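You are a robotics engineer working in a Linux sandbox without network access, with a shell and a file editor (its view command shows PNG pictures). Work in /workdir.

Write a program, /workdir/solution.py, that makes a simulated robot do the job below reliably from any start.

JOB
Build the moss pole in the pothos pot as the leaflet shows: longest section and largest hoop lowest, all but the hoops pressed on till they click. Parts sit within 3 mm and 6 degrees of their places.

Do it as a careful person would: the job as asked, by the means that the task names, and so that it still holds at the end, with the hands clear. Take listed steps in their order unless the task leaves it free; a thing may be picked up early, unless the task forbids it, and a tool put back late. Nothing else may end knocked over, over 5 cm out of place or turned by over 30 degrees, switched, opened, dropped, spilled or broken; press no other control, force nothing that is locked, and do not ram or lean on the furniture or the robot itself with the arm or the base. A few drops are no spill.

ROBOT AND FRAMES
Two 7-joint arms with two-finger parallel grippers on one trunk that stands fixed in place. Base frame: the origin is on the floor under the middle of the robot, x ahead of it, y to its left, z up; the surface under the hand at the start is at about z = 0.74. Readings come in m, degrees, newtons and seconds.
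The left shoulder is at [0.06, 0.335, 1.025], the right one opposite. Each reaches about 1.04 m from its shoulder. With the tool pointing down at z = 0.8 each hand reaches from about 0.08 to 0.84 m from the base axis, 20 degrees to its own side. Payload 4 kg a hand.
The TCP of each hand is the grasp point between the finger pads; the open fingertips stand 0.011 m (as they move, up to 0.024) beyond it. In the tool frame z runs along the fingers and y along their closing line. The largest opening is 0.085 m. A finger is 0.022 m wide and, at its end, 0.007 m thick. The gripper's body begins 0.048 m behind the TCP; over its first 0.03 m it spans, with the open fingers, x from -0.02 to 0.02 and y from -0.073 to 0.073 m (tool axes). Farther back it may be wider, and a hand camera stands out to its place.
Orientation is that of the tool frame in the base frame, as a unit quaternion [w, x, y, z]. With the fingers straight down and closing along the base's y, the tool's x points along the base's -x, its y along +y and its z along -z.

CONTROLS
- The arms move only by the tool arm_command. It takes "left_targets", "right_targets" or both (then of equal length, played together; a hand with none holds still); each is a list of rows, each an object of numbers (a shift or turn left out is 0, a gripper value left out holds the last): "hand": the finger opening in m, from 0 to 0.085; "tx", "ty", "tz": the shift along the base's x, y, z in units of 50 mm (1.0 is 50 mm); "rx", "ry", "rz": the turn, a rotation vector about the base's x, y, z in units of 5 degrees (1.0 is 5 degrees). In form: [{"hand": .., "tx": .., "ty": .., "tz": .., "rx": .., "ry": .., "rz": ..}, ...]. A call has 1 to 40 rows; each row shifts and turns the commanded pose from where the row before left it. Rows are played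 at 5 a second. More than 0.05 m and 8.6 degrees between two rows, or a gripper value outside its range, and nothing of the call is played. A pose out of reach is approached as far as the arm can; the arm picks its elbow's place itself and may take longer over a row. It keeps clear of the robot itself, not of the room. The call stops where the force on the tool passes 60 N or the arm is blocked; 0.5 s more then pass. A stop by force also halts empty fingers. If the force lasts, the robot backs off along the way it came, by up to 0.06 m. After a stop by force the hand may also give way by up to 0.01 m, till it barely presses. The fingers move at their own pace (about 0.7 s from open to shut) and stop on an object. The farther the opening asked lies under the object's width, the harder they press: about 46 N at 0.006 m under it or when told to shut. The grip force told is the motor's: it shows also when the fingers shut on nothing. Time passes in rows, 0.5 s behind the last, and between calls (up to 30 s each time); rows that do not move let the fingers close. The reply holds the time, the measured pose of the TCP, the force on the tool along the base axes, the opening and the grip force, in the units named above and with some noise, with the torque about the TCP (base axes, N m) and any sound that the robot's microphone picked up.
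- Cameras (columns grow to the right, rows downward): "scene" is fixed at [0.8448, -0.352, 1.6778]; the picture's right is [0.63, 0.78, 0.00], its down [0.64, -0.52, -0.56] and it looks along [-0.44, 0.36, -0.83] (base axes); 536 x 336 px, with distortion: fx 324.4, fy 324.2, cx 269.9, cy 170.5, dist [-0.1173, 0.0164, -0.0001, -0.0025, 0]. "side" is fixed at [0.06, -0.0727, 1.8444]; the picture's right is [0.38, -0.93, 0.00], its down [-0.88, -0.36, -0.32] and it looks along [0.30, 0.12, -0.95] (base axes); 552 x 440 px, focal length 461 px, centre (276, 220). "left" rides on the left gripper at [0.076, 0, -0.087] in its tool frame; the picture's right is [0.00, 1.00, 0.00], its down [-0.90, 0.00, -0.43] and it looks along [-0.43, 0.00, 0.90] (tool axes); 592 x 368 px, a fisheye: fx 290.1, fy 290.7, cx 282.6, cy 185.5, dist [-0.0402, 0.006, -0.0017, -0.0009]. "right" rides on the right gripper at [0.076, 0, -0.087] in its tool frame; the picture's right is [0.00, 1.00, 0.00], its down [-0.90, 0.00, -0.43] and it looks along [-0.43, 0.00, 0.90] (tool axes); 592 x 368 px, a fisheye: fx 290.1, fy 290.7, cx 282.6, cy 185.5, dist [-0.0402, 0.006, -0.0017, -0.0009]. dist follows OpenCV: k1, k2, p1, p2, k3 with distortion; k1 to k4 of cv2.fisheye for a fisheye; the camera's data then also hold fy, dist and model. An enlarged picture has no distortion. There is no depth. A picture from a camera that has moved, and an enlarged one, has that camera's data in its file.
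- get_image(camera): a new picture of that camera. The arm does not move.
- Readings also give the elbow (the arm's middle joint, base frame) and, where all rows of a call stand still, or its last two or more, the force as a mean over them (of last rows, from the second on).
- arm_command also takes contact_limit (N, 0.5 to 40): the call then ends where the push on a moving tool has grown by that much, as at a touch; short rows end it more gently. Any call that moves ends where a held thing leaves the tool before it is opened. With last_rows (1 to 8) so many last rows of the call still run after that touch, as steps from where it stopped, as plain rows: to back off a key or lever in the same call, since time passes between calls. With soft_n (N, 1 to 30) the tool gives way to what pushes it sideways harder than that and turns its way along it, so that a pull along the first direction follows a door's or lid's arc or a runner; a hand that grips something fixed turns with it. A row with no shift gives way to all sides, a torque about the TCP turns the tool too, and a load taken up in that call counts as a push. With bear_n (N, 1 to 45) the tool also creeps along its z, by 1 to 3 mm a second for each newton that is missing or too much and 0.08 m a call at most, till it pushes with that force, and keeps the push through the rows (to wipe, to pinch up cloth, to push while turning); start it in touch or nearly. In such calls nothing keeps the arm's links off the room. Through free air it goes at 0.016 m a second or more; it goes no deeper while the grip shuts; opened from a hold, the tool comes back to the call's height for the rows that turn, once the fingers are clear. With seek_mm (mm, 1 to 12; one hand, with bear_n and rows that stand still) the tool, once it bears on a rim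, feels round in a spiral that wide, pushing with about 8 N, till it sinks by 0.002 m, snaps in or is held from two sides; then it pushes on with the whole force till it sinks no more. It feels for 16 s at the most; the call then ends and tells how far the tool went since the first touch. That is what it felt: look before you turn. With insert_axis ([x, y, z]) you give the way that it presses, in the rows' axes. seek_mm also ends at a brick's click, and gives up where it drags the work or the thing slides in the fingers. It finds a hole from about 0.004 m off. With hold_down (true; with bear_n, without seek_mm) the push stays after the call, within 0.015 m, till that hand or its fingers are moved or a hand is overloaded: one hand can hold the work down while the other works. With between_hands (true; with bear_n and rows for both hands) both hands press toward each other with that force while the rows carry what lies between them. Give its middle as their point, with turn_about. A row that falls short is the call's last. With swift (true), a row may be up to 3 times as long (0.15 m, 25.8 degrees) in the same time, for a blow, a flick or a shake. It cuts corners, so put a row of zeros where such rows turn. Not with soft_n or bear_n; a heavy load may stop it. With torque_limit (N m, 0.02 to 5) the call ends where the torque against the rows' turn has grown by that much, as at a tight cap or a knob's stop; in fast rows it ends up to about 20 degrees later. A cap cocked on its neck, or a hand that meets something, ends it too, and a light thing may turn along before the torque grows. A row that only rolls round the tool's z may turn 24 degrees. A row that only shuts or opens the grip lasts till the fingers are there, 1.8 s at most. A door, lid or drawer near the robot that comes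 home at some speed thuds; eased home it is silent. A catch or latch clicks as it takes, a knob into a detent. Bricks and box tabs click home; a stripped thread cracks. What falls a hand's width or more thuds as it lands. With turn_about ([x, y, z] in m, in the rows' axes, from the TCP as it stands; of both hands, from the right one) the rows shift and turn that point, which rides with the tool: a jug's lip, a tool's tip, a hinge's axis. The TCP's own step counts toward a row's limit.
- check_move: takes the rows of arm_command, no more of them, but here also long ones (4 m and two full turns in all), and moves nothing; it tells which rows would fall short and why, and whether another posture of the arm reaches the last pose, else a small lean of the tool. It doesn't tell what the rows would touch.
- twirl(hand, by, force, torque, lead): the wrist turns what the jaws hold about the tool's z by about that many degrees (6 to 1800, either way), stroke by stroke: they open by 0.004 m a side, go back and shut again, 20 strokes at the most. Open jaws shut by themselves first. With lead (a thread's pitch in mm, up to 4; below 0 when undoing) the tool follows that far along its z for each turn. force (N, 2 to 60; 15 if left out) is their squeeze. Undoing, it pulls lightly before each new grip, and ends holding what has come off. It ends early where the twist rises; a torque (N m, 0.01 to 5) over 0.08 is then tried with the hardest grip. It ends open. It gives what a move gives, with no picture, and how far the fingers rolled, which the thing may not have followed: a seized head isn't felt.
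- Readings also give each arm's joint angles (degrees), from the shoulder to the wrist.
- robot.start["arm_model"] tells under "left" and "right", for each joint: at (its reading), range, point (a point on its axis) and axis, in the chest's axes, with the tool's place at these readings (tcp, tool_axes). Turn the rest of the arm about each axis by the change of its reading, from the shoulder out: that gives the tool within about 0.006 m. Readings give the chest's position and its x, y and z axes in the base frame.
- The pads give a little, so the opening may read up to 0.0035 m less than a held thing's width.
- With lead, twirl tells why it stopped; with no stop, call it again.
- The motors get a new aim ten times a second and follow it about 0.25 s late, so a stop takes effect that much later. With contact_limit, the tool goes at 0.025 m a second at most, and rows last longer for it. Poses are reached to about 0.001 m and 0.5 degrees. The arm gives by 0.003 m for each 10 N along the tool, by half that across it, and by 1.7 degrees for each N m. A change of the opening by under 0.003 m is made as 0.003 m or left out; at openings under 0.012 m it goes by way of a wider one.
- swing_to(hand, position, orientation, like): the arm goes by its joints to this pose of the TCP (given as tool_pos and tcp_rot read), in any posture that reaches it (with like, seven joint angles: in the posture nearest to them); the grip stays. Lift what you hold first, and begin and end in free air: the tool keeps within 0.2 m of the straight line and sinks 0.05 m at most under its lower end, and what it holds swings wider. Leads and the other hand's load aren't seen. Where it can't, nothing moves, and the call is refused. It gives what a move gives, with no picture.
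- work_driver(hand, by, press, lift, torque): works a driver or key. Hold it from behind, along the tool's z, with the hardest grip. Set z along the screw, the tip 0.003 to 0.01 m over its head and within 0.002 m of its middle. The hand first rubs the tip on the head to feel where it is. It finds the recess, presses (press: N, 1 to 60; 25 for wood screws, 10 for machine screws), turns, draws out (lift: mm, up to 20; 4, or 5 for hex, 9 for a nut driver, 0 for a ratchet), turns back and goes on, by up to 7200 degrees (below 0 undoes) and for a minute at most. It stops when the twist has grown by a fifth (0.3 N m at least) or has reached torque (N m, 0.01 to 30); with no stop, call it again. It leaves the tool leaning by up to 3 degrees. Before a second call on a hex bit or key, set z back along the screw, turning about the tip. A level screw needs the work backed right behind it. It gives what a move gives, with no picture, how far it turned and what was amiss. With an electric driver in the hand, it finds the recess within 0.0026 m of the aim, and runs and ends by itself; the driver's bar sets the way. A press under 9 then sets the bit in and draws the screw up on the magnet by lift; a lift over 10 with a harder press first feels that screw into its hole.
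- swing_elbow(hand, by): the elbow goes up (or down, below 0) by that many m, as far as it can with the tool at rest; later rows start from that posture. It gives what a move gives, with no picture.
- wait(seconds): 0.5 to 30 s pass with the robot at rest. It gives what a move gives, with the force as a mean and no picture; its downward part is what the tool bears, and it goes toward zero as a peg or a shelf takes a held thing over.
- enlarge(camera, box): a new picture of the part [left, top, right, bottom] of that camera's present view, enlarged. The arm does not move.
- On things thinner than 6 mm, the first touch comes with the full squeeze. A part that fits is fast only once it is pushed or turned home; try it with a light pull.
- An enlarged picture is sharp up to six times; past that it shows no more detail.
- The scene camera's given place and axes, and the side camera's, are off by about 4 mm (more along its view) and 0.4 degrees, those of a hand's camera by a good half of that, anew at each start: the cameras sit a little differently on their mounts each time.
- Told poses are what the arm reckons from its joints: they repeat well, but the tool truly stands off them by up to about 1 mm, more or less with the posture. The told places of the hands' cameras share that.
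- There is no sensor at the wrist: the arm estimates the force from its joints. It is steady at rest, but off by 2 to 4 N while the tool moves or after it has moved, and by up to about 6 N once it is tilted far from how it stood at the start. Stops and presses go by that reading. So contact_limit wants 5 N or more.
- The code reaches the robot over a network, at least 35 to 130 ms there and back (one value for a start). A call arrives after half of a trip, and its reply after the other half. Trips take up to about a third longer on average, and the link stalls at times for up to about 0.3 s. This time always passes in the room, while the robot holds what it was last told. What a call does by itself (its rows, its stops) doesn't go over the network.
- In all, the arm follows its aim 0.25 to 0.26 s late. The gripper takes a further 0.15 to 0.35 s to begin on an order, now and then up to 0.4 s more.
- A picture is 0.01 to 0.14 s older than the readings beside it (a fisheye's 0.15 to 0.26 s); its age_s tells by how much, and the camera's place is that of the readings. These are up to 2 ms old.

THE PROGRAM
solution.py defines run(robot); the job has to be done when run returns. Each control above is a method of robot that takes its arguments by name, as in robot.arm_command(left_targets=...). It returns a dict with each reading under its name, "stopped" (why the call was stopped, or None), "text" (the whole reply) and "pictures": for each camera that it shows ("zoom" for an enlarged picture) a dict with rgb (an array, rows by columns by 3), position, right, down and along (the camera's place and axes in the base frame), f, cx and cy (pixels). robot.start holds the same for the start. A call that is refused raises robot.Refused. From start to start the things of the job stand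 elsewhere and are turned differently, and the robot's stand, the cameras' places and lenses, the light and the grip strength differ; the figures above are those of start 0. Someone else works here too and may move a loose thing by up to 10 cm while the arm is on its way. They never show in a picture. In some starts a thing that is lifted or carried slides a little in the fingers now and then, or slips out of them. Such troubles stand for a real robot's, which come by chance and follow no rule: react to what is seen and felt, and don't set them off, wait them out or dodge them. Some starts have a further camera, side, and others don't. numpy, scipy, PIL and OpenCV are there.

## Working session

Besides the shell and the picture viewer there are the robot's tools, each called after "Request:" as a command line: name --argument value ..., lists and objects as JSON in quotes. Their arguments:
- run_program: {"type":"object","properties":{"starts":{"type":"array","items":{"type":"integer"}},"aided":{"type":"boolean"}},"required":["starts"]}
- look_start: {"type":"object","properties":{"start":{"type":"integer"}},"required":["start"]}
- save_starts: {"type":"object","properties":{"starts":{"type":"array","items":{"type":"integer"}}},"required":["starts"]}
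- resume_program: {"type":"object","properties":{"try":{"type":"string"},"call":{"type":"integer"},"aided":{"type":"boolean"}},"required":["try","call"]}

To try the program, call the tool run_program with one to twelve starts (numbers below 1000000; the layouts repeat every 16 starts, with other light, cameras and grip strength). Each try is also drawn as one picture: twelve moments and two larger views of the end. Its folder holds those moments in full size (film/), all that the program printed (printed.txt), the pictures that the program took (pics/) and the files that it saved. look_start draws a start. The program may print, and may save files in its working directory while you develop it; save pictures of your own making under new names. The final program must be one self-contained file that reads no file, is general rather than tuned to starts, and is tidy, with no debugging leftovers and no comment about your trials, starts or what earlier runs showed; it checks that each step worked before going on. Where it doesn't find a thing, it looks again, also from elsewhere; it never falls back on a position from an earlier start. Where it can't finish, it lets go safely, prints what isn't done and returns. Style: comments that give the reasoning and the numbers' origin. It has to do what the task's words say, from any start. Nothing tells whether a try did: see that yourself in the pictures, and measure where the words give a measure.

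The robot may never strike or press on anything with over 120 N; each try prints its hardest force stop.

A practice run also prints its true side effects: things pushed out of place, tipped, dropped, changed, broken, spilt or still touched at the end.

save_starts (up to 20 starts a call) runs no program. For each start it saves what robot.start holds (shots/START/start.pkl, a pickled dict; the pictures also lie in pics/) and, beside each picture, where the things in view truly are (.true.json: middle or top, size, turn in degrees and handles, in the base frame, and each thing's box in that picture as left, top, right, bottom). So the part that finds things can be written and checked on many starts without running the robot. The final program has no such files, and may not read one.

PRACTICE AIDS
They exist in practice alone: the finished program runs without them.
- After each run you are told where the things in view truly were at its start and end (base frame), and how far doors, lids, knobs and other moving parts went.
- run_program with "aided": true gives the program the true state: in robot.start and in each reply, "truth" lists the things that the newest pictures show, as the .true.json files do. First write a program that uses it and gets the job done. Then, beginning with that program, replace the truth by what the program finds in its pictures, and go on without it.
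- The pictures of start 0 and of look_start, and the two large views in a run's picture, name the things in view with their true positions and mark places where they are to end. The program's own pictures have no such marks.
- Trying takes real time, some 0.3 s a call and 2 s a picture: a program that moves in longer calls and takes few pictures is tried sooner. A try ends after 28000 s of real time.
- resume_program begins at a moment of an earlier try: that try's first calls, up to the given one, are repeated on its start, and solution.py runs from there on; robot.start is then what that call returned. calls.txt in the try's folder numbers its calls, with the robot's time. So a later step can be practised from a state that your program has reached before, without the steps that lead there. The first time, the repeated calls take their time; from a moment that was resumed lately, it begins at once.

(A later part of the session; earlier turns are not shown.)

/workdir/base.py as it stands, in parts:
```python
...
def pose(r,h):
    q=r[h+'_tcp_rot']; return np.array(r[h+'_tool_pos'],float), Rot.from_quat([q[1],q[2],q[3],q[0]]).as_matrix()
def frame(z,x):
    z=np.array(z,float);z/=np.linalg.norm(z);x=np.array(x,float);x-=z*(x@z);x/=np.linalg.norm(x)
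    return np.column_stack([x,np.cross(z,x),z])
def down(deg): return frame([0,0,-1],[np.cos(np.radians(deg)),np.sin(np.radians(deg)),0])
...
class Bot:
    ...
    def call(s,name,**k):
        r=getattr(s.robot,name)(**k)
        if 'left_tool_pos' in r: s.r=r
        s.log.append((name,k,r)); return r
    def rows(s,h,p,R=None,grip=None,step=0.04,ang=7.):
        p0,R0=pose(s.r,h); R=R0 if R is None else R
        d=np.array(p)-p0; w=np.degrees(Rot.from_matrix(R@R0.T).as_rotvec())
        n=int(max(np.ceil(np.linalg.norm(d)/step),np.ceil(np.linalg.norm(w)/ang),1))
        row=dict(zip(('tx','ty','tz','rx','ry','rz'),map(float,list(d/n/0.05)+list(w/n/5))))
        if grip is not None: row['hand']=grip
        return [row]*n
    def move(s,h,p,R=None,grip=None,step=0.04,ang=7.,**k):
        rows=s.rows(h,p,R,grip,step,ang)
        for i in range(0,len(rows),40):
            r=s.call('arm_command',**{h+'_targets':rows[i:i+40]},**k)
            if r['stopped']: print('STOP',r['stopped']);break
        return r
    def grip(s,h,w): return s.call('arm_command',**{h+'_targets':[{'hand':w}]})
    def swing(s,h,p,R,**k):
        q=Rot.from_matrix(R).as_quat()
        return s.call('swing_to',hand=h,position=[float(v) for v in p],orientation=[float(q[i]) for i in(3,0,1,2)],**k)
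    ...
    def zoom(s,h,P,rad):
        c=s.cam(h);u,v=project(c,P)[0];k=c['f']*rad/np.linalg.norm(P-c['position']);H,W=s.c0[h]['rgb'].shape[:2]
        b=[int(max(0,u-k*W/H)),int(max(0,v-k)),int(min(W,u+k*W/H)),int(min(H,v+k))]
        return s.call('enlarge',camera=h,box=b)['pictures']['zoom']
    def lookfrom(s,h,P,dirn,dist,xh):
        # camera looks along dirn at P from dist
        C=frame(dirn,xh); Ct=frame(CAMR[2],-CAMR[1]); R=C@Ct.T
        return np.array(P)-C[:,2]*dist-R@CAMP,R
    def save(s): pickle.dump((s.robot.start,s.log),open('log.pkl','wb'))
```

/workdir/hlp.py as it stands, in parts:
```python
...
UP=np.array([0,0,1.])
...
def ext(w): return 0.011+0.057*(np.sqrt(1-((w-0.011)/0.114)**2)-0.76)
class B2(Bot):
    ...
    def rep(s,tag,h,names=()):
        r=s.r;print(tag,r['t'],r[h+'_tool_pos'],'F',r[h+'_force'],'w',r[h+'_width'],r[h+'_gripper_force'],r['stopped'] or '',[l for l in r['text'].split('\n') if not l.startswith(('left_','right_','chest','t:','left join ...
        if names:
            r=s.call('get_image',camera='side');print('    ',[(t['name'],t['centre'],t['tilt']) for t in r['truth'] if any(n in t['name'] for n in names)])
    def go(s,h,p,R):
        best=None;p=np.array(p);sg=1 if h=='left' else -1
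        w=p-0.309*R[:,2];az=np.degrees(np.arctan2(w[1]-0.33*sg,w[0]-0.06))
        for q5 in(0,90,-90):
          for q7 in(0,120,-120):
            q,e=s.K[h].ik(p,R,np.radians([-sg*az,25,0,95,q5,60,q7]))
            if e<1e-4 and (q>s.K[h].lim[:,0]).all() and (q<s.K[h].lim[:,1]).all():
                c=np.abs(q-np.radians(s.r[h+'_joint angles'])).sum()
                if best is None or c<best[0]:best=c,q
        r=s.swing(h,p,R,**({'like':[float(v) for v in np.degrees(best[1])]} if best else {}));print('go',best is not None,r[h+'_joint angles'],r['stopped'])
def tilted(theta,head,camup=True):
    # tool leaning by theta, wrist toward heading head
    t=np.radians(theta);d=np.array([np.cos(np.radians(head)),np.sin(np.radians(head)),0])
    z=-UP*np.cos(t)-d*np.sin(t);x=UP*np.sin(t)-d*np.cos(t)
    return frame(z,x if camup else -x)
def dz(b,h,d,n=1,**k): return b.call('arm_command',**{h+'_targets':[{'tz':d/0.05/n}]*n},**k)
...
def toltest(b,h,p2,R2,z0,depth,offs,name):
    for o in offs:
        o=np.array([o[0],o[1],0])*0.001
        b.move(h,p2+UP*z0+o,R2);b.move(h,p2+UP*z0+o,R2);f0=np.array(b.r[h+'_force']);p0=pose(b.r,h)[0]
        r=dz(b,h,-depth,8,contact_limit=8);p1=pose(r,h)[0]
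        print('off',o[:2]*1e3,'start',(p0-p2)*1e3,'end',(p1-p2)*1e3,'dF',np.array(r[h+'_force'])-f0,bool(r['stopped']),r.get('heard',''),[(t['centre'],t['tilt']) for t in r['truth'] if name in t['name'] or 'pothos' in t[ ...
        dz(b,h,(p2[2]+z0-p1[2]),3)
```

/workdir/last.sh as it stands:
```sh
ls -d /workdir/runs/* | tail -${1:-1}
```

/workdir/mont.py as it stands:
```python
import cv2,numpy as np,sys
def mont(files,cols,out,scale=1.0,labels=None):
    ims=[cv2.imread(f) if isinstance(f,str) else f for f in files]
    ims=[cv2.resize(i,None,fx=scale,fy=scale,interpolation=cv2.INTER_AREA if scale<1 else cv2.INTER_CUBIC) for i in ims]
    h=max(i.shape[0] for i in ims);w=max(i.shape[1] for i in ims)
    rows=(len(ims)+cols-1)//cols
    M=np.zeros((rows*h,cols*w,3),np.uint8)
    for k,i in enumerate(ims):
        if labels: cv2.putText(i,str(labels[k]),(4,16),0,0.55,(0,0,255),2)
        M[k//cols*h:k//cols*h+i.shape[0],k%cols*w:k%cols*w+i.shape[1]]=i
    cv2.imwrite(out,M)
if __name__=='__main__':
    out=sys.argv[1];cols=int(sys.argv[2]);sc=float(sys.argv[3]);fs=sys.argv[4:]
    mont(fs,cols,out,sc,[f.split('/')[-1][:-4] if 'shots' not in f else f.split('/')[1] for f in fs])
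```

```bash
cd /workdir; cut -c1-220 $(sh last.sh)/printed.txt | head -42; tail -1 $(sh last.sh)/calls.txt;  python3 mont.py v/m1.png 3 0.7 $(ls $(sh last.sh)/pics/*zoom.png | tail -3)
```

```text
go True [-17.3, 20.6, -34.8, 117.3, -55.9, 55.5, 122.2] None
hover 111.0 [0.3535, 0.0198, 0.924] F [2.1, -0.5, -0.1] w 0.0449 45.6  []
     [('long coir section', [0.352, 0.014, 0.915], 0)]
off [0. 0.] start [ 0.1498  0.3771 24.3621] end [ 0.8498 -0.1229  3.9621] dF [ 2.  -0.2  1.8] False  [([0.343, 0.034, 0.815], 0), ([0.353, 0.013, 0.894], 1)]
off [1.5 0. ] start [ 1.5498  0.3771 24.6621] end [ 1.1498 -0.0229  5.0621] dF [-0.1 -1.  -0.6] False  [([0.343, 0.034, 0.815], 0), ([0.353, 0.014, 0.895], 1)]
off [-1.5  0. ] start [-1.1502 -0.0229 24.4621] end [0.4498 0.1771 4.9621] dF [ 2.3 -2.4  1.6] False  [([0.343, 0.034, 0.815], 0), ([0.352, 0.014, 0.895], 1)]
off [0.  1.5] start [ 0.5498  1.3771 25.0621] end [0.9498 0.5771 4.4621] dF [ 1.9 -4.   2.1] False  [([0.343, 0.034, 0.815], 0), ([0.353, 0.014, 0.894], 1)]
off [ 0.  -1.5] start [ 0.6498 -1.7229 24.8621] end [ 0.6498 -0.7229  4.8621] dF [1.8 0.5 0.7] False  [([0.343, 0.034, 0.815], 0), ([0.353, 0.013, 0.894], 1)]
off [3. 0.] start [ 3.2498 -0.6229 24.7621] end [ 2.3498 -0.3229  3.6621] dF [-3.1  1.3 -0.3] False  [([0.343, 0.034, 0.815], 0), ([0.354, 0.013, 0.894], 1)]
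off [-3.  0.] start [-2.8502  0.0771 25.2621] end [-3.1502 -0.7229 16.9621] dF [-0.6 -0.2  1.3] True  [([0.343, 0.034, 0.815], 0), ([0.349, 0.013, 0.907], 1)]
off [0. 3.] start [ 0.7498  3.2771 24.8621] end [ 0.5498  2.5771 15.8621] dF [ 0.6 -1.5  2.4] True  [([0.343, 0.034, 0.815], 0), ([0.352, 0.016, 0.905], 1)]
off [ 0. -3.] start [ 1.1498 -2.7229 24.7621] end [ 0.8498 -1.4229 14.1621] dF [1.3 0.4 0.3] True  [([0.343, 0.034, 0.815], 0), ([0.353, 0.012, 0.904], 0)]
off [0. 0.] start [ 0.1498  0.3771 24.8621] end [ 0.6498 -0.5229  5.3621] dF [4.1 0.3 0.2] False  [([0.343, 0.034, 0.815], 0), ([0.353, 0.013, 0.895], 0)]
in 161.6 [0.3539, 0.02, 0.9014] F [3.5, -0.9, 6.0] w 0.0449 45.6  []
     [('long coir section', [0.352, 0.013, 0.893], 1)]
open 163.2 [0.354, 0.0199, 0.9015] F [1.6, -0.1, 0.6] w 0.062 0.0  []
     [('long coir section', [0.353, 0.013, 0.893], 0)]
go True [12.6, 32.1, -64.8, 76.7, 28.5, 88.6, -74.2] None
over 182.8 [0.3527, 0.0137, 0.9791] F [-1.3, 1.1, -1.0] w 0.0 36.4  []
touch 184.0 [0.3529, 0.0141, 0.9717] F [-2.5, -0.4, 1.0] w 0.0 35.9 stopped in row 3 (right hand): the force on the tool changed by as much as was asked; the commanded pose now lies on the row's line, as far along as the
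step 184.8 [0.3531, 0.0144, 0.9716] F [-2.6, 0.1, 5.3] w 0.0 35.9  []
step 185.5 [0.3528, 0.0142, 0.9716] F [-1.2, 0.2, 6.7] w 0.0 35.8  []
step 186.3 [0.3527, 0.0149, 0.9713] F [-1.6, -0.5, 10.6] w 0.0 35.9  []
step 187.1 [0.3527, 0.0149, 0.9712] F [-1.7, 0.1, 12.8] w 0.0 36.0  []
step 187.8 [0.3528, 0.0151, 0.9712] F [-1.5, -1.0, 14.7] w 0.0 35.8  []
step 188.6 [0.3532, 0.0153, 0.9711] F [-1.2, -1.0, 18.3] w 0.0 35.5  []
step 189.3 [0.3531, 0.0153, 0.971] F [-1.2, -1.0, 20.4] w 0.0 36.3  []
step 190.1 [0.3528, 0.0149, 0.9701] F [-1.8, -3.7, 23.2] w 0.0 36.5  ['heard: snap']
step 190.8 [0.3528, 0.0149, 0.9701] F [-2.3, -4.2, 24.8] w 0.0 36.0  []
step 191.6 [0.3528, 0.0149, 0.97] F [-2.4, -5.0, 28.9] w 0.0 35.7  []
step 192.3 [0.3529, 0.015, 0.97] F [-2.3, -5.3, 30.8] w 0.0 35.9  []
step 193.1 [0.3529, 0.015, 0.97] F [-2.8, -6.4, 35.0] w 0.0 36.2  []
pressed 193.1 [0.3529, 0.015, 0.97] F [-2.8, -6.4, 35.0] w 0.0 36.2  []
     [('potted pothos', [0.343, 0.034, 0.815], 0), ('long coir section', [0.353, 0.013, 0.891], 1)]
up 194.7 [0.3524, 0.0134, 1.0736] F [0.3, -1.3, -0.9] w 0.0 37.1  []
     [('potted pothos', [0.343, 0.034, 0.815], 0), ('long coir section', [0.353, 0.013, 0.891], 0)]
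go True [-22.4, 30.9, -62.5, 86.6, -152.5, -79.2, 45.3] None
grip 213.4 [0.478, -0.2075, 0.7736] F [0.0, -1.6, -0.1] w 0.0359 46.2  []
lift 215.5 [0.4788, -0.2077, 1.0239] F [0.5, -2.5, -1.8] w 0.0359 45.7  []
     [('large hoop', [0.479, -0.209, 1.006], 0)]
Traceback (most recent call last):
138 215.6 s enlarge
```

View /workdir/v/m1.png

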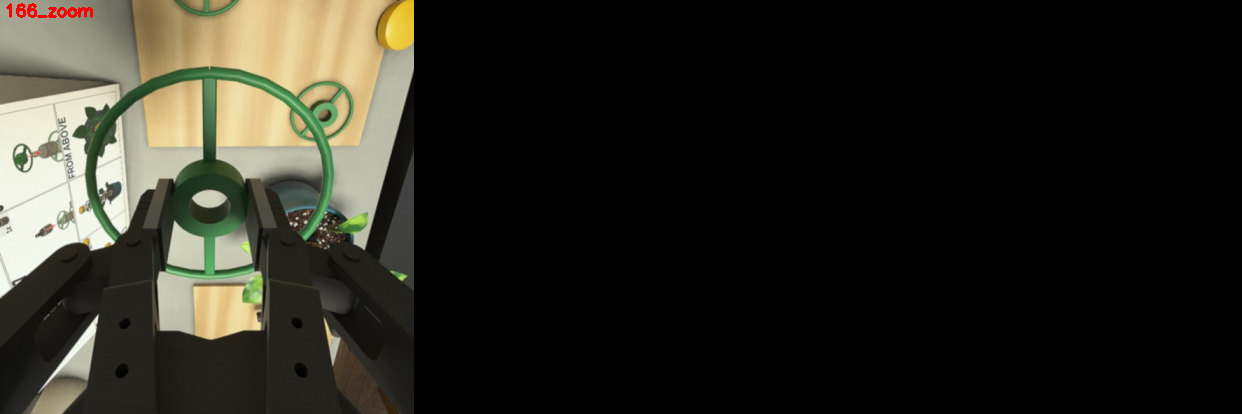

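```bash
cd /workdir; cat > kin.py <<'E'
def rz(a): c,s=np.cos(a),np.sin(a);return np.array([[c,-s,0],[s,c,0],[0,0,1.]])
def ry(a): c,s=np.cos(a),np.sin(a);return np.array([[c,0,s],[0,1.,0],[-s,0,c]])
class Kin:
    def __init__(s,start,h):
        sg=1 if h=='left' else -1
        s.S=np.array([0.06,0.33*sg,1.0247]);s.sign=np.array([-sg,1,sg,1,sg,1,sg]);s.L=(0.4208,0.3143,0.3093);s.Z=np.diag([-1.,-1,1])
    def ik(s,p,R):
        L1,L2,L3=s.L;d=p-L3*R[:,2]-s.S;n=np.linalg.norm(d);c=(n*n-L1*L1-L2*L2)/(2*L1*L2)
        if abs(c)>1:return []
        a4=np.arccos(c);a1=np.arctan2(d[1],d[0]);a2=np.arccos(d[2]/n)-np.arctan2(L2*np.sin(a4),L1+L2*c)
        M=(rz(a1)@ry(a2+a4)).T@R@s.Z;out=[]
        for g in(1,-1):
            out.append(np.degrees([a1,a2,0,a4,np.arctan2(g*M[1,2],g*M[0,2]),g*np.arccos(M[2,2]),np.arctan2(g*M[2,1],-g*M[2,0])])*s.sign)
        return out
E
python3 - <<'E'
import re
s=open('hlp.py').read()
i=s.index('    def go(');j=s.index('def tilted')
s=s[:i]+'''    def go(s,h,p,R):
        qs=[q for q in s.K[h].ik(np.array(p),R) if (np.abs(q)<[175,126,175,145,175,117,175]).all()]
        q=min(qs,key=lambda q:abs(q[4]))
        r=s.swing(h,p,R,like=[float(v) for v in q]);print('go',q.round(),r[h+'_joint angles'],r['stopped'])
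'''+s[j:]
open('hlp.py','w').write(s)
E
sed -n 130,138p runs/009_start0/calls.txt
cat > exp4.py <<'E'
def run(robot):
    b=B2(robot);h='right'
    try:
        S=np.array([0.3528,0.0135,0.825])
        def side(P,rad,dist=0.3):
            p,R=b.lookfrom('left',P,[0,-1,0],dist,[0,0,1]);b.go('left',p,R);b.zoom('left',P,rad)
        def pick(c,yaw,w,tip):
            R=down(yaw);p=c+UP*(tip+ext(w))
            b.go(h,p+UP*0.25,R);b.move(h,p+UP*0.05,R,w+0.016);b.move(h,p,R,step=0.01,contact_limit=8);b.grip(h,w-0.015);b.rep('grip',h)
            b.move(h,p+UP*0.25,R);return p-c
        V=np.array([0.5,-0.12,1.04]);offs=[(0,0),(1.5,0),(0,-1.5),(2.5,0),(-2.5,0),(0,2.5),(0,-2.5),(3.5,0),(0,3.5)]
        o=pick(np.array([0.479,-0.208,0.7485]),-3,0.036,0.002)
        b.go(h,V,down(0));side(V-o,0.05,0.35);b.zoom('left',V+UP*0.08,0.1)
        b.move(h,V+UP*0.02,frame([0,0.7,-1],[1,0,0]));b.zoom('left',V,0.04)
        R2=down(0);p2=np.array([S[0],S[1],0.918])+o
        b.go(h,p2+UP*0.08,R2)
        toltest(b,h,p2,R2,0.036,0.020,offs,'large')
        b.move(h,p2+UP*0.036,R2);b.zoom(h,p2,0.05);dz(b,h,-0.034,8,contact_limit=8);b.rep('in',h,['large']);b.grip(h,0.05);b.rep('open',h,['large'])
        b.move(h,p2+UP*0.12,R2);b.zoom(h,p2,0.05)
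        o=pick(np.array([0.345,-0.34,0.7485]),0,0.049,0.028)
        b.go(h,V,down(0));b.zoom('left',V-UP*0.02,0.05);b.zoom(h,V-UP*0.02,0.04)
        b.move(h,V+UP*0.02,frame([0,0.7,-1],[1,0,0]));b.zoom('left',V,0.04)
        p2=np.array([S[0],S[1],0.933])+o
        b.go(h,p2+UP*0.08,R2)
        toltest(b,h,p2,R2,0.021,0.017,offs,'cup')
        b.move(h,p2+UP*0.021,R2);dz(b,h,-0.024,8,contact_limit=8);b.rep('in',h,['cup'])
        for k in range(6): dz(b,h,-0.003);b.rep('push',h)
        dz(b,h,0.018);b.grip(h,0.065);b.rep('open',h,['cup']);b.move(h,p2+UP*0.12,R2);b.zoom(h,p2,0.05)
        o=pick(np.array([0.236,-0.271,0.7475]),0,0.056,0.003)
        b.go(h,V,down(90));b.zoom('left',V+UP*0.03,0.08);b.zoom(h,V-UP*0.02,0.04);b.rep('lid',h,['lid'])
        b.move(h,V+UP*0.02,frame([0,0.7,-1],[0,1,0]));b.zoom('left',V,0.04)
    finally: b.save()
E
cat base.py kin.py hlp.py exp4.py > solution.py
```

```text
130 194.7 s arm_command
131 194.7 s get_image
132 206.4 s swing_to
133 208.7 s arm_command
134 211.2 s arm_command
135 213.4 s arm_command
136 215.5 s arm_command
137 215.5 s get_image
138 215.6 s enlarge
```

Request:
resume_program --try "runs/009_start0" --call 130 --aided true

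```text
start 0: the program crashed; ended at 209 s after 7 calls; force stops 0; side effects: mp hoop0 is still touched; picture: runs/010_start0/film.png
truly, at the start (base frame, m): potted pothos middle [0.342, 0.034, 0.815], turned 5.0 degrees; large hoop middle [0.479, -0.208, 0.756], turned -93.0 degrees; medium hoop middle [0.472, -0.346, 0.756], turned -93.0 degrees; small hoop middle [0.319, -0.163, 0.756], turned -127.0 degrees; black stake middle [0.533, 0.449, 0.763], turned -15.0 degrees; long coir section middle [0.451, 0.391, 0.772], turned 144.0 degrees; medium coir section middle [0.385, 0.443, 0.772], turned 29.0 degrees; short coir section middle [0.367, 0.256, 0.772], turned -83.0 degrees; white drip cup middle [0.345, -0.34, 0.775], turned -119.0 degrees; yellow lid middle [0.236, -0.271, 0.754], turned 155.0 degrees; right pole parts board middle [0.406, -0.265, 0.744], turned -93.0 degrees; left pole parts board middle [0.378, 0.348, 0.768], turned -93.0 degrees; pole leaflet middle [0.721, -0.022, 0.873], turned -97.0 degrees
truly, at the end (base frame, m): potted pothos middle [0.343, 0.034, 0.815], turned 4.0 degrees; large hoop middle [0.501, -0.12, 1.02], turned -90.0 degrees; medium hoop middle [0.472, -0.346, 0.756], turned -93.0 degrees; small hoop middle [0.319, -0.163, 0.756], turned -127.0 degrees; black stake middle [0.353, 0.013, 0.817], turned 104.0 degrees; long coir section middle [0.353, 0.013, 0.891], turned 34.0 degrees; medium coir section middle [0.388, 0.448, 0.771], turned 5.0 degrees; short coir section middle [0.367, 0.256, 0.772], turned -83.0 degrees; white drip cup middle [0.345, -0.34, 0.775], turned -119.0 degrees; yellow lid middle [0.236, -0.271, 0.754], turned 155.0 degrees; pole leaflet middle [0.721,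 -0.022, 0.873], turned -97.0 degrees; right pole parts board middle [0.406, -0.265, 0.744], turned -93.0 degrees; left pole parts board middle [0.378, 0.348, 0.768], turned -93.0 degrees
go [ 16.  19.  -0.  88.  -0.  73. -19.] [15.4, 18.7, -0.9, 88.0, 0.4, 73.3, -19.5] None
grip 203.7 [0.4788, -0.2081, 0.776] F [-0.9, -2.1, 4.5] w 0.0359 45.2  []
go [ 26.  25.  -0.  75.  -0.  80. -26.] [25.1, 25.1, -0.5, 75.2, 0.3, 79.8, -25.8] None
Traceback (most recent call last):
  File "solution.py", line 115, in run
    b.go(h,V,down(0));side(V-o,0.05,0.35);b.zoom('left',V+UP*0.08,0.1)
                      ~~~~^^^^^^^^^^^^^^^
  File "solution.py", line 108, in side
    p,R=b.lookfrom('left',P,[0,-1,0],dist,[0,0,1]);b.go('left',p,R);b.zoom('left',P,rad)
                                                   ~~~~^^^^^^^^^^^^
  File "solution.py", line 80, in go
    r=s.swing(h,p,R,like=[float(v) for v in q]);print('go',q.round(),r[h+'_joint angles'],r['stopped'])
  File "solution.py", line 38, in swing
    return s.call('swing_to',hand=h,position=[float(v) for v in p],orientation=[float(q[i]) for i in(3,0,1,2)],**k)
           ~~~~~~^^^^^^^^^^^^^^^^^^^^^^^^^^^^^^^^^^^^^^^^^^^^^^^^^^^^^^^^^^^^^^^^^^^^^^^^^^^^^^^^^^^^^^^^^^^^^^^^^^
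  File "solution.py", line 19, in call
    r=getattr(s.robot,name)(**k)
Refused: it found no way there; nothing moved
```

```bash
cd /workdir; cut -c1-200 $(sh last.sh)/printed.txt | head -38; tail -1 $(sh last.sh)/calls.txt;  python3 mont.py v/m1.png 4 0.75 $(ls $(sh last.sh)/pics/*zoom.png | tail -12)
```

```text
go [ 16.  19.  -0.  88.  -0.  73. -19.] [15.4, 18.7, -0.9, 88.0, 0.4, 73.3, -19.5] None
grip 203.7 [0.4788, -0.2081, 0.776] F [-0.9, -2.1, 4.5] w 0.0359 45.2  []
go [ 26.  25.  -0.  75.  -0.  80. -26.] [25.1, 25.1, -0.5, 75.2, 0.3, 79.8, -25.8] None
Traceback (most recent call last):
  File "solution.py", line 115, in run
    b.go(h,V,down(0));side(V-o,0.05,0.35);b.zoom('left',V+UP*0.08,0.1)
                      ~~~~^^^^^^^^^^^^^^^
  File "solution.py", line 108, in side
    p,R=b.lookfrom('left',P,[0,-1,0],dist,[0,0,1]);b.go('left',p,R);b.zoom('left',P,rad)
                                                   ~~~~^^^^^^^^^^^^
  File "solution.py", line 80, in go
    r=s.swing(h,p,R,like=[float(v) for v in q]);print('go',q.round(),r[h+'_joint angles'],r['stopped'])
  File "solution.py", line 38, in swing
    return s.call('swing_to',hand=h,position=[float(v) for v in p],orientation=[float(q[i]) for i in(3,0,1,2)],**k)
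           ~~~~~~^^^^^^^^^^^^^^^^^^^^^^^^^^^^^^^^^^^^^^^^^^^^^^^^^^^^^^^^^^^^^^^^^^^^^^^^^^^^^^^^^^^^^^^^^^^^^^^^^^
  File "solution.py", line 19, in call
    r=getattr(s.robot,name)(**k)
Refused: it found no way there; nothing moved
136 208.6 s swing_tols: cannot access '/workdir/runs/010_start0/pics/*zoom.png': No such file or directory
Traceback (most recent call last):
  File "/workdir/mont.py", line 14, in <module>
    mont(fs,cols,out,sc,[f.split('/')[-1][:-4] if 'shots' not in f else f.split('/')[1] for f in fs])
    ~~~~^^^^^^^^^^^^^^^^^^^^^^^^^^^^^^^^^^^^^^^^^^^^^^^^^^^^^^^^^^^^^^^^^^^^^^^^^^^^^^^^^^^^^^^^^^^^^
  File "/workdir/mont.py", line 5, in mont
    h=max(i.shape[0] for i in ims);w=max(i.shape[1] for i in ims)
ValueError: max() iterable argument is empty
```

View /workdir/v/m1.png

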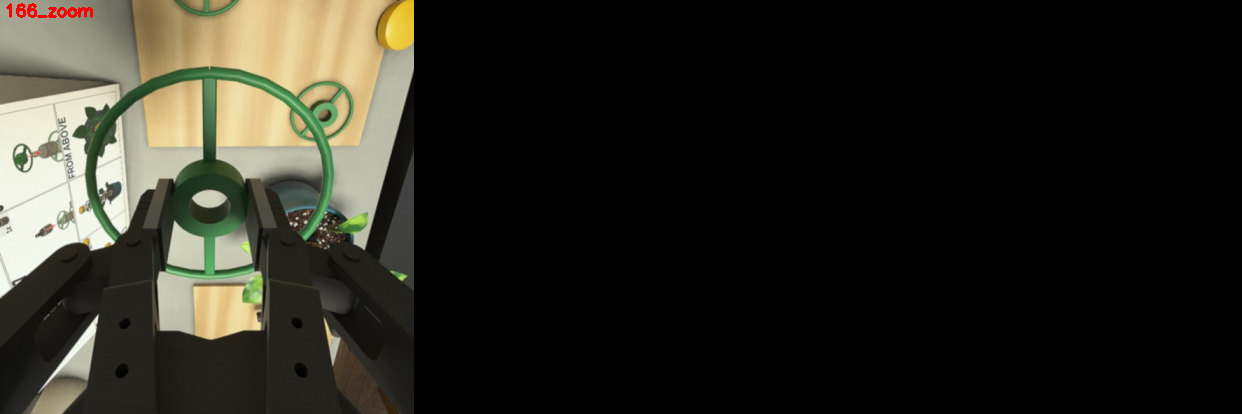

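```bash
cd /workdir; sed -i "s/dist,\[0,0,1\])/dist,[0,0,-1])/; s/0.7485\]),-3,/0.7485]),87,/" exp4.py; cat base.py kin.py hlp.py exp4.py > solution.py
```

```text
(no output)
```

Request:
resume_program --try "runs/009_start0" --call 130 --aided true

```text
start 0: the program ran to its end; ended at 369 s after 128 calls; force stops 0; side effects: none; picture: runs/011_start0/film.png
truly, at the start (base frame, m): potted pothos middle [0.342, 0.034, 0.815], turned 5.0 degrees; large hoop middle [0.479, -0.208, 0.756], turned -93.0 degrees; medium hoop middle [0.472, -0.346, 0.756], turned -93.0 degrees; small hoop middle [0.319, -0.163, 0.756], turned -127.0 degrees; black stake middle [0.533, 0.449, 0.763], turned -15.0 degrees; long coir section middle [0.451, 0.391, 0.772], turned 144.0 degrees; medium coir section middle [0.385, 0.443, 0.772], turned 29.0 degrees; short coir section middle [0.367, 0.256, 0.772], turned -83.0 degrees; white drip cup middle [0.345, -0.34, 0.775], turned -119.0 degrees; yellow lid middle [0.236, -0.271, 0.754], turned 155.0 degrees; right pole parts board middle [0.406, -0.265, 0.744], turned -93.0 degrees; left pole parts board middle [0.378, 0.348, 0.768], turned -93.0 degrees; pole leaflet middle [0.721, -0.022, 0.873], turned -97.0 degrees
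truly, at the end (base frame, m): potted pothos middle [0.343, 0.034, 0.815], turned 4.0 degrees; large hoop middle [0.354, 0.012, 0.923], turned 178.0 degrees; medium hoop middle [0.472, -0.346, 0.756], turned -93.0 degrees; small hoop middle [0.319, -0.163, 0.756], turned -127.0 degrees; black stake middle [0.353, 0.013, 0.817], turned 104.0 degrees; long coir section middle [0.353, 0.013, 0.891], turned 34.0 degrees; medium coir section middle [0.388, 0.448, 0.771], turned 5.0 degrees; short coir section middle [0.367, 0.256, 0.772], turned -83.0 degrees; white drip cup middle [0.353, 0.013, 0.957], turned -122.0 degrees; yellow lid middle [0.236, -0.271, 0.754], turned 155.0 degrees; pole leaflet middle [0.721, -0.022, 0.873], turned -97.0 degrees; right pole parts board middle [0.406, -0.265, 0.744], turned -93.0 degrees; left pole parts board middle [0.378, 0.348, 0.768], turned -93.0 degrees
9.8] None
off [0. 0.] start [ 0.4     0.     21.1799] end [ 0.6    -0.3     3.9799] dF [-1.5  0.4  0.8] False  [([0.343, 0.034, 0.815], 0), ([0.353, 0.013, 0.963], 1)]
off [1.5 0. ] start [ 2.     -0.5    20.7799] end [ 1.3    -0.8     3.9799] dF [ 1.3 -1.2 -0.5] False  [([0.343, 0.034, 0.815], 0), ([0.354, 0.013, 0.963], 1)]
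off [ 0.  -1.5] start [ 0.8    -1.7    20.5799] end [ 0.3    -1.3     4.5799] dF [ 0.1  1.1 -0.6] False  [([0.343, 0.034, 0.815], 0), ([0.353, 0.012, 0.964], 0)]
off [2.5 0. ] start [ 3.4    -0.2    20.1799] end [2.2    0.1    3.1799] dF [-2.1  1.1  1.3] False  [([0.343, 0.034, 0.815], 0), ([0.354, 0.013, 0.963], 1)]
off [-2.5  0. ] start [-2.5     0.2    21.5799] end [-2.5     0.     13.3799] dF [-0.5 -2.   1. ] True  [([0.343, 0.034, 0.815], 0), ([0.35, 0.013, 0.973], 1)]
off [0.  2.5] start [-0.4     2.6    21.6799] end [ 0.7     2.8    13.3799] dF [-0.5  1.3  2.3] True  [([0.343, 0.034, 0.815], 0), ([0.353, 0.016, 0.973], 1)]
off [ 0.  -2.5] start [-0.3    -2.     20.6799] end [ 0.9    -1.6     4.2799] dF [2.  1.5 2.2] False  [([0.343, 0.034, 0.815], 0), ([0.353, 0.012, 0.964], 1)]
off [3.5 0. ] start [ 2.8     0.3    21.7799] end [ 2.6    -0.1    10.8799] dF [-0.3 -2.6  0.3] True  [([0.343, 0.034, 0.815], 0), ([0.355, 0.013, 0.97], 1)]
off [0.  3.5] start [ 0.3     3.3    20.4799] end [ 0.7     3.4    13.3799] dF [-0.3  0.4 -0.1] True  [([0.343, 0.034, 0.815], 0), ([0.353, 0.017, 0.973], 1)]
in 345.6 [0.3539, 0.0133, 0.9798] F [1.0, -0.2, 1.5] w 0.0484 45.8  []
     [('white drip cup', [0.353, 0.013, 0.957], 1)]
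push 346.4 [0.3539, 0.0134, 0.9798] F [0.3, -1.5, 7.0] w 0.0484 46.0  []
push 347.1 [0.354, 0.0135, 0.9798] F [-0.6, -2.3, 12.1] w 0.0484 45.5  []
push 347.9 [0.3539, 0.0136, 0.9796] F [-1.6, -3.3, 17.3] w 0.0484 46.4  []
push 348.7 [0.3539, 0.0136, 0.9796] F [-2.2, -4.9, 23.0] w 0.0484 45.5  []
push 349.4 [0.3539, 0.0136, 0.9795] F [-1.7, -4.0, 26.4] w 0.0484 45.0  []
push 350.2 [0.3539, 0.0136, 0.9794] F [-2.1, -4.9, 31.8] w 0.0484 45.7  []
open 352.1 [0.3527, 0.0141, 0.9796] F [-1.8, 0.0, 0.4] w 0.0651 0.1  []
     [('white drip cup', [0.353, 0.013, 0.957], 0)]
go [ 19. -15.  -0. 124.  -0.  71. -19.] [18.1, -15.7, -0.2, 124.2, 0.2, 71.3, -18.3] None
grip 361.3 [0.2363, -0.2703, 0.8603] F [-0.9, -2.3, 0.7] w 0.0413 0.0  []
go [26. 25. -0. 75. -0. 80. 64.] [24.8, 25.2, -1.1, 75.2, 0.6, 79.7, 63.9] None
lid 367.0 [0.5, -0.1198, 1.0398] F [-0.6, -1.9, 0.0] w 0.0413 0.0  []
     [('yellow lid', [0.236, -0.271, 0.754], 14)]
```

```bash
cd /workdir; cut -c1-200 $(sh last.sh)/printed.txt | head -30; tail -1 $(sh last.sh)/calls.txt;  python3 mont.py v/m1.png 4 0.75 $(ls $(sh last.sh)/pics/*zoom.png | tail -12)
```

```text
go [16. 19. -0. 88. -0. 73. 71.] [14.6, 18.9, -1.9, 87.8, 0.4, 73.4, 70.2] None
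grip 208.2 [0.4785, -0.2075, 0.7743] F [-3.3, -0.9, 2.1] w 0.0359 45.9  []
go [ 26.  25.  -0.  75.  -0.  80. -26.] [25.1, 25.2, -0.2, 75.2, -0.1, 79.8, -25.0] None
go [ -9.  30.   0. 102. -65.  79. -48.] [-9.7, 30.3, -1.1, 101.6, -64.8, 79.1, -48.6] None
go [ 50.  21.  -0.  85.  -0.  74. -50.] [48.7, 20.7, -0.8, 85.2, 0.1, 74.2, -49.3] None
off [0. 0.] start [ 0.1    -0.1    36.9075] end [ 0.6    -0.1    16.2075] dF [-0.3  3.7  1.7] False  [([0.343, 0.034, 0.815], 0), ([0.353, 0.013, 0.941], 0)]
off [1.5 0. ] start [ 2.2     0.1    36.7075] end [ 1.9    -0.3    16.0075] dF [-0.4  2.8  0.8] False  [([0.343, 0.034, 0.815], 0), ([0.354, 0.013, 0.941], 1)]
off [ 0.  -1.5] start [ 0.6    -1.8    34.9075] end [ 0.6    -1.4    15.1075] dF [-0.5 -0.5  1.3] False  [([0.343, 0.034, 0.815], 0), ([0.353, 0.012, 0.94], 0)]
off [2.5 0. ] start [ 2.      0.2    36.2075] end [ 1.9    -0.2    25.1075] dF [ 1.5 -0.2 -0.4] True  [([0.343, 0.034, 0.815], 0), ([0.354, 0.013, 0.95], 0)]
off [-2.5  0. ] start [-2.7    -0.2    35.9075] end [-0.7     0.2    26.6075] dF [-0.7 -2.3  0.6] True  [([0.343, 0.034, 0.815], 0), ([0.351, 0.013, 0.951], 0)]
off [0.  2.5] start [ 0.1     2.5    36.5075] end [ 0.3     1.9    27.8075] dF [-0.8 -1.2  2.1] True  [([0.343, 0.034, 0.815], 0), ([0.352, 0.015, 0.952], 0)]
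off [ 0.  -2.5] start [ 0.2    -2.8    35.3075] end [ 0.3    -1.6    15.9075] dF [0.6 0.2 2.5] False  [([0.343, 0.034, 0.815], 0), ([0.353, 0.012, 0.94], 1)]
off [3.5 0. ] start [ 3.6     0.1    36.3075] end [ 3.      0.2    26.7075] dF [-1.2 -0.3  0.3] True  [([0.343, 0.034, 0.815], 0), ([0.355, 0.014, 0.951], 0)]
off [0.  3.5] start [ 0.1     3.7    35.7075] end [ 0.6     4.1    28.4075] dF [-0.2  1.1  2.5] True  [([0.343, 0.034, 0.815], 0), ([0.353, 0.018, 0.953], 0)]
in 277.6 [0.3533, 0.0133, 0.9455] F [2.1, -3.0, 1.3] w 0.0359 45.6  []
     [('large hoop', [0.353, 0.013, 0.927], 1)]
open 278.8 [0.353, 0.0135, 0.9454] F [0.4, -1.4, 0.9] w 0.0495 0.1  []
     [('large hoop', [0.353, 0.013, 0.923], 0)]
go [ -2.  -2.  -0. 109.  -0.  74.   2.] [8.2, -2.7, 10.0, 108.8, 0.5, 73.8, 1.7] None
grip 289.2 [0.3459, -0.3396, 0.7985] F [-1.4, 0.0, -0.6] w 0.0484 45.9  []
go [ 26.  25.  -0.  75.  -0.  80. -26.] [25.5, 25.0, -0.1, 75.4, 0.3, 79.5, -25.7] None
go [ 50.  20.  -0.  79.  -0.  81. -50.] [48.7, 19.8, -1.1, 79.2, 0.4, 81.2, -49.8] None
off [0. 0.] start [ 0.4     0.     21.1799] end [ 0.6    -0.3     3.9799] dF [-1.5  0.4  0.8] False  [([0.343, 0.034, 0.815], 0), ([0.353, 0.013, 0.963], 1)]
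off [1.5 0. ] start [ 2.     -0.5    20.7799] end [ 1.3    -0.8     3.9799] dF [ 1.3 -1.2 -0.5] False  [([0.343, 0.034, 0.815], 0), ([0.354, 0.013, 0.963], 1)]
off [ 0.  -1.5] start [ 0.8    -1.7    20.5799] end [ 0.3    -1.3     4.5799] dF [ 0.1  1.1 -0.6] False  [([0.343, 0.034, 0.815], 0), ([0.353, 0.012, 0.964], 0)]
off [2.5 0. ] start [ 3.4    -0.2    20.1799] end [2.2    0.1    3.1799] dF [-2.1  1.1  1.3] False  [([0.343, 0.034, 0.815], 0), ([0.354, 0.013, 0.963], 1)]
off [-2.5  0. ] start [-2.5     0.2    21.5799] end [-2.5     0.     13.3799] dF [-0.5 -2.   1. ] True  [([0.343, 0.034, 0.815], 0), ([0.35, 0.013, 0.973], 1)]
off [0.  2.5] start [-0.4     2.6    21.6799] end [ 0.7     2.8    13.3799] dF [-0.5  1.3  2.3] True  [([0.343, 0.034, 0.815], 0), ([0.353, 0.016, 0.973], 1)]
off [ 0.  -2.5] start [-0.3    -2.     20.6799] end [ 0.9    -1.6     4.2799] dF [2.  1.5 2.2] False  [([0.343, 0.034, 0.815], 0), ([0.353, 0.012, 0.964], 1)]
off [3.5 0. ] start [ 2.8     0.3    21.7799] end [ 2.6    -0.1    10.8799] dF [-0.3 -2.6  0.3] True  [([0.343, 0.034, 0.815], 0), ([0.355, 0.013, 0.97], 1)]
258 369.0 s enlarge
```

View /workdir/v/m1.png

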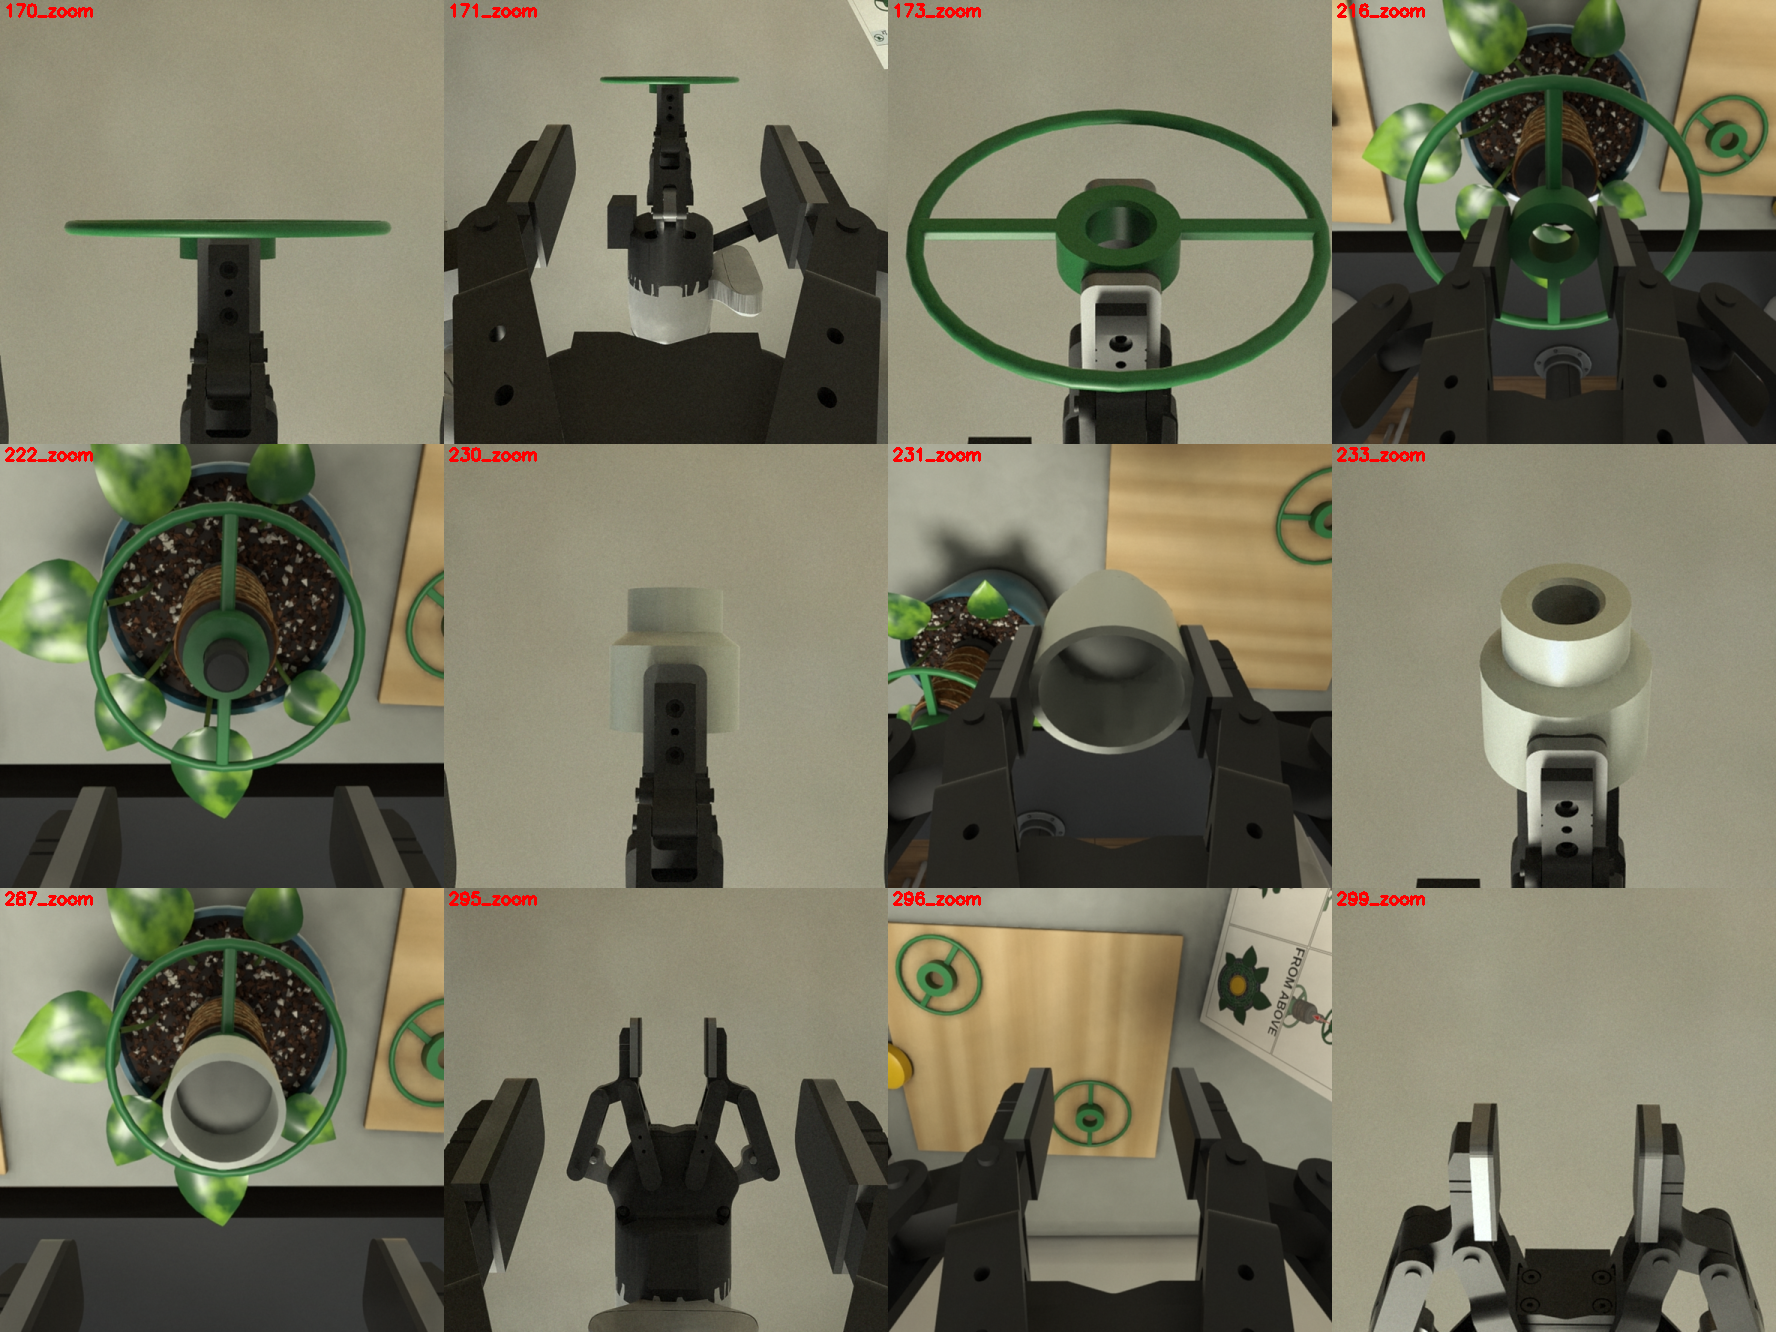

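```bash
cd /workdir; python3 - <<'E'
import pickle,numpy as np
st,log=pickle.load(open('runs/011_start0/log.pkl','rb'))
for n,k,r in log[-12:-5]: print(n,[l for l in r['text'].split('\n') if l.startswith(('right_tool','right_force','stop','right hand'))])
i=0
for n,k,r in log:
    if 'right_tool_pos' in r: last=r
    if n=='enlarge': c=r['pictures']['zoom'];print(i,k['camera'],c['f'],c['cx'],c['cy'],c['position'],c['along'],last['right_tool_pos']);i+=1
E
```

```text
enlarge []
swing_to ['right_tool_pos: [0.2358, -0.2715, 1.0207]', 'right_force: [1.0, -0.7, 0.6]']
arm_command ['right_tool_pos: [0.236, -0.2702, 0.8622]', 'right_force: [0.2, -1.9, 1.1]', 'right hand out of reach, approached as far as the arm can: row 5 (row 5: joint 4 at its end (1 is at the shoulder); short by 0.009 m and 0.0 degrees)']
arm_command ['right_tool_pos: [0.2363, -0.2703, 0.8603]', 'right_force: [-0.8, -2.5, 0.7]', 'right hand out of reach, approached as far as the arm can: row 1 (row 1: joint 4 at its end (1 is at the shoulder); short by 0.007 m and 0.0 degrees)']
arm_command ['right_tool_pos: [0.2363, -0.2703, 0.8603]', 'right_force: [-0.9, -2.3, 0.7]']
arm_command ['right_tool_pos: [0.2354, -0.2704, 1.0209]', 'right_force: [0.5, -0.6, -0.2]']
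swing_to ['right_tool_pos: [0.5, -0.1198, 1.0398]', 'right_force: [-0.6, -1.9, 0.0]']
0 left 1256.0 296.1 295.8 [0.5005 0.2284 1.0147] [-0.0044 -1.      0.0017] [0.4999, -0.1198, 1.04]
1 left 536.5 297.4 102.8 [0.5005 0.2284 1.0147] [-0.0044 -1.      0.0017] [0.4999, -0.1198, 1.04]
2 left 1579.4 299.5 183.9 [0.5006 0.2284 1.0148] [-0.0044 -1.      0.0019] [0.4995, -0.12, 1.0602]
3 right 425.5 294.9 231.5 [0.4285 0.0141 1.0668] [-0.4285  0.0023 -0.9035] [0.3533, 0.0137, 0.9794]
4 right 740.9 299.3 376.1 [0.4282 0.0129 1.151 ] [-0.4314  0.0064 -0.9021] [0.3525, 0.0125, 1.0638]
5 left 1244.9 298.7 282.5 [0.5006 0.2285 1.0149] [-0.0044 -1.      0.0017] [0.4999, -0.1196, 1.0398]
6 right 492.6 296.1 188.4 [ 0.5751 -0.1188  1.1275] [-0.4282 -0.0011 -0.9037] [0.4999, -0.1196, 1.0398]
7 left 1579.4 299.5 183.9 [0.5006 0.2283 1.0149] [-0.0045 -1.      0.0018] [0.4999, -0.1206, 1.0601]
8 right 740.9 296.1 376.1 [0.4282 0.0144 1.1899] [-0.4325  0.0014 -0.9016] [0.3527, 0.0138, 1.1028]
9 left 727.7 299.4 168.1 [0.5006 0.2284 1.0149] [-0.0046 -1.      0.0017] [0.5, -0.1198, 1.0398]
10 right 494.7 297.3 187.9 [ 0.4998 -0.0433  1.1272] [-0.0034 -0.4317 -0.902 ] [0.5, -0.1198, 1.0398]
11 left 1579.4 299.5 183.9 [0.5006 0.2284 1.0148] [-0.0045 -1.      0.0018] [0.4996, -0.1194, 1.0609]
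```

```bash
cd /workdir; df -h . | tail -1; cat > exp5.py <<'E'
def run(robot):
    b=B2(robot); data=[]; T={t['name']:t for t in robot.start['truth']}
    def keep(tag,h,r):
        c=dict(list(r['pictures'].values())[0]);c['rgb']=cv2.imencode('.png',c['rgb'])[1]
        for t in r['truth']:T[t['name']]=t
        data.append((tag,h,c,pose(b.r,h),b.r[h+'_width'],r['truth']))
    def ok(h,p,R): return [q for q in b.K[h].ik(p,R) if (np.abs(q)<[170,120,175,140,100,110,165]).all()]
    try:
        C={'left':np.array([0.47,0.33,1.2]),'right':np.array([0.47,-0.18,1.2])}
        for k in range(6):
            o=0.11*np.array([np.cos(k*np.pi/3),np.sin(k*np.pi/3),0]);rows={}
            for h in C:
                p,R=b.lookfrom(h,C[h]+o,[0,0,-1],0,[1,0,0])
                if k==0:b.go(h,p,R)
                else: rows[h+'_targets']=b.rows(h,p,R,step=0.04)
            if k:
                n=max(map(len,rows.values()));b.call('arm_command',**{a:v+[{'tx':0}]*(n-len(v)) for a,v in rows.items()})
            for h in C: keep('survey',h,b.call('get_image',camera=h))
        park={'left':[0.35,0.45,1.12],'right':[0.35,-0.3,1.12]}
        for h in C:b.go(h,park[h],down(0))
        for name in ['potted pothos','black stake','long coir section','medium coir section','short coir section','large hoop','small hoop','white drip cup','yellow lid']:
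            P=np.array(T[name]['centre']);h='left' if P[1]>0 else 'right'
            H=P[2]+0.27;az=np.arctan2(P[1]-b.K[h].S[1],P[0]-0.06)
            for dy in(0,1,-1,1.6,-1.6,2.4,-2.4):
                x=np.array([np.cos(az+dy),np.sin(az+dy),0]);y=np.cross(UP,x)
                ps=[b.lookfrom(h,np.array([P[0],P[1],H])+o,[0,0,-1],0,x) for o in(0*x,-0.06*x+0.05*y,-0.06*x-0.05*y)]
                if all(ok(h,*p) for p in ps) and (h=='left' or ps[0][0][1]-0.31*ps[0][1][1,2]>min(-0.36,P[1])):break
            else: print('no look',name);continue
            try: b.go(h,ps[0][0]+UP*0.08,ps[0][1])
            except Exception as e: print(name,e);continue
            for p,R in ps:
                b.move(h,p,R);b.zoom(h,P,0.15 if 'pot' in name else 0.10);keep(name,h,b.log[-1][2])
            b.move(h,p+UP*0.1,R)
            if 'pot' in name or 'short' in name or 'stake' in name or 'hoop' in name: b.go(h,park[h],down(0))
    finally: pickle.dump((data,T),open('data.pkl','wb'))
E
cat base.py kin.py hlp.py exp5.py > solution.py
```

```text
/dev/vda        252G  1.6G   80G   2% /
```

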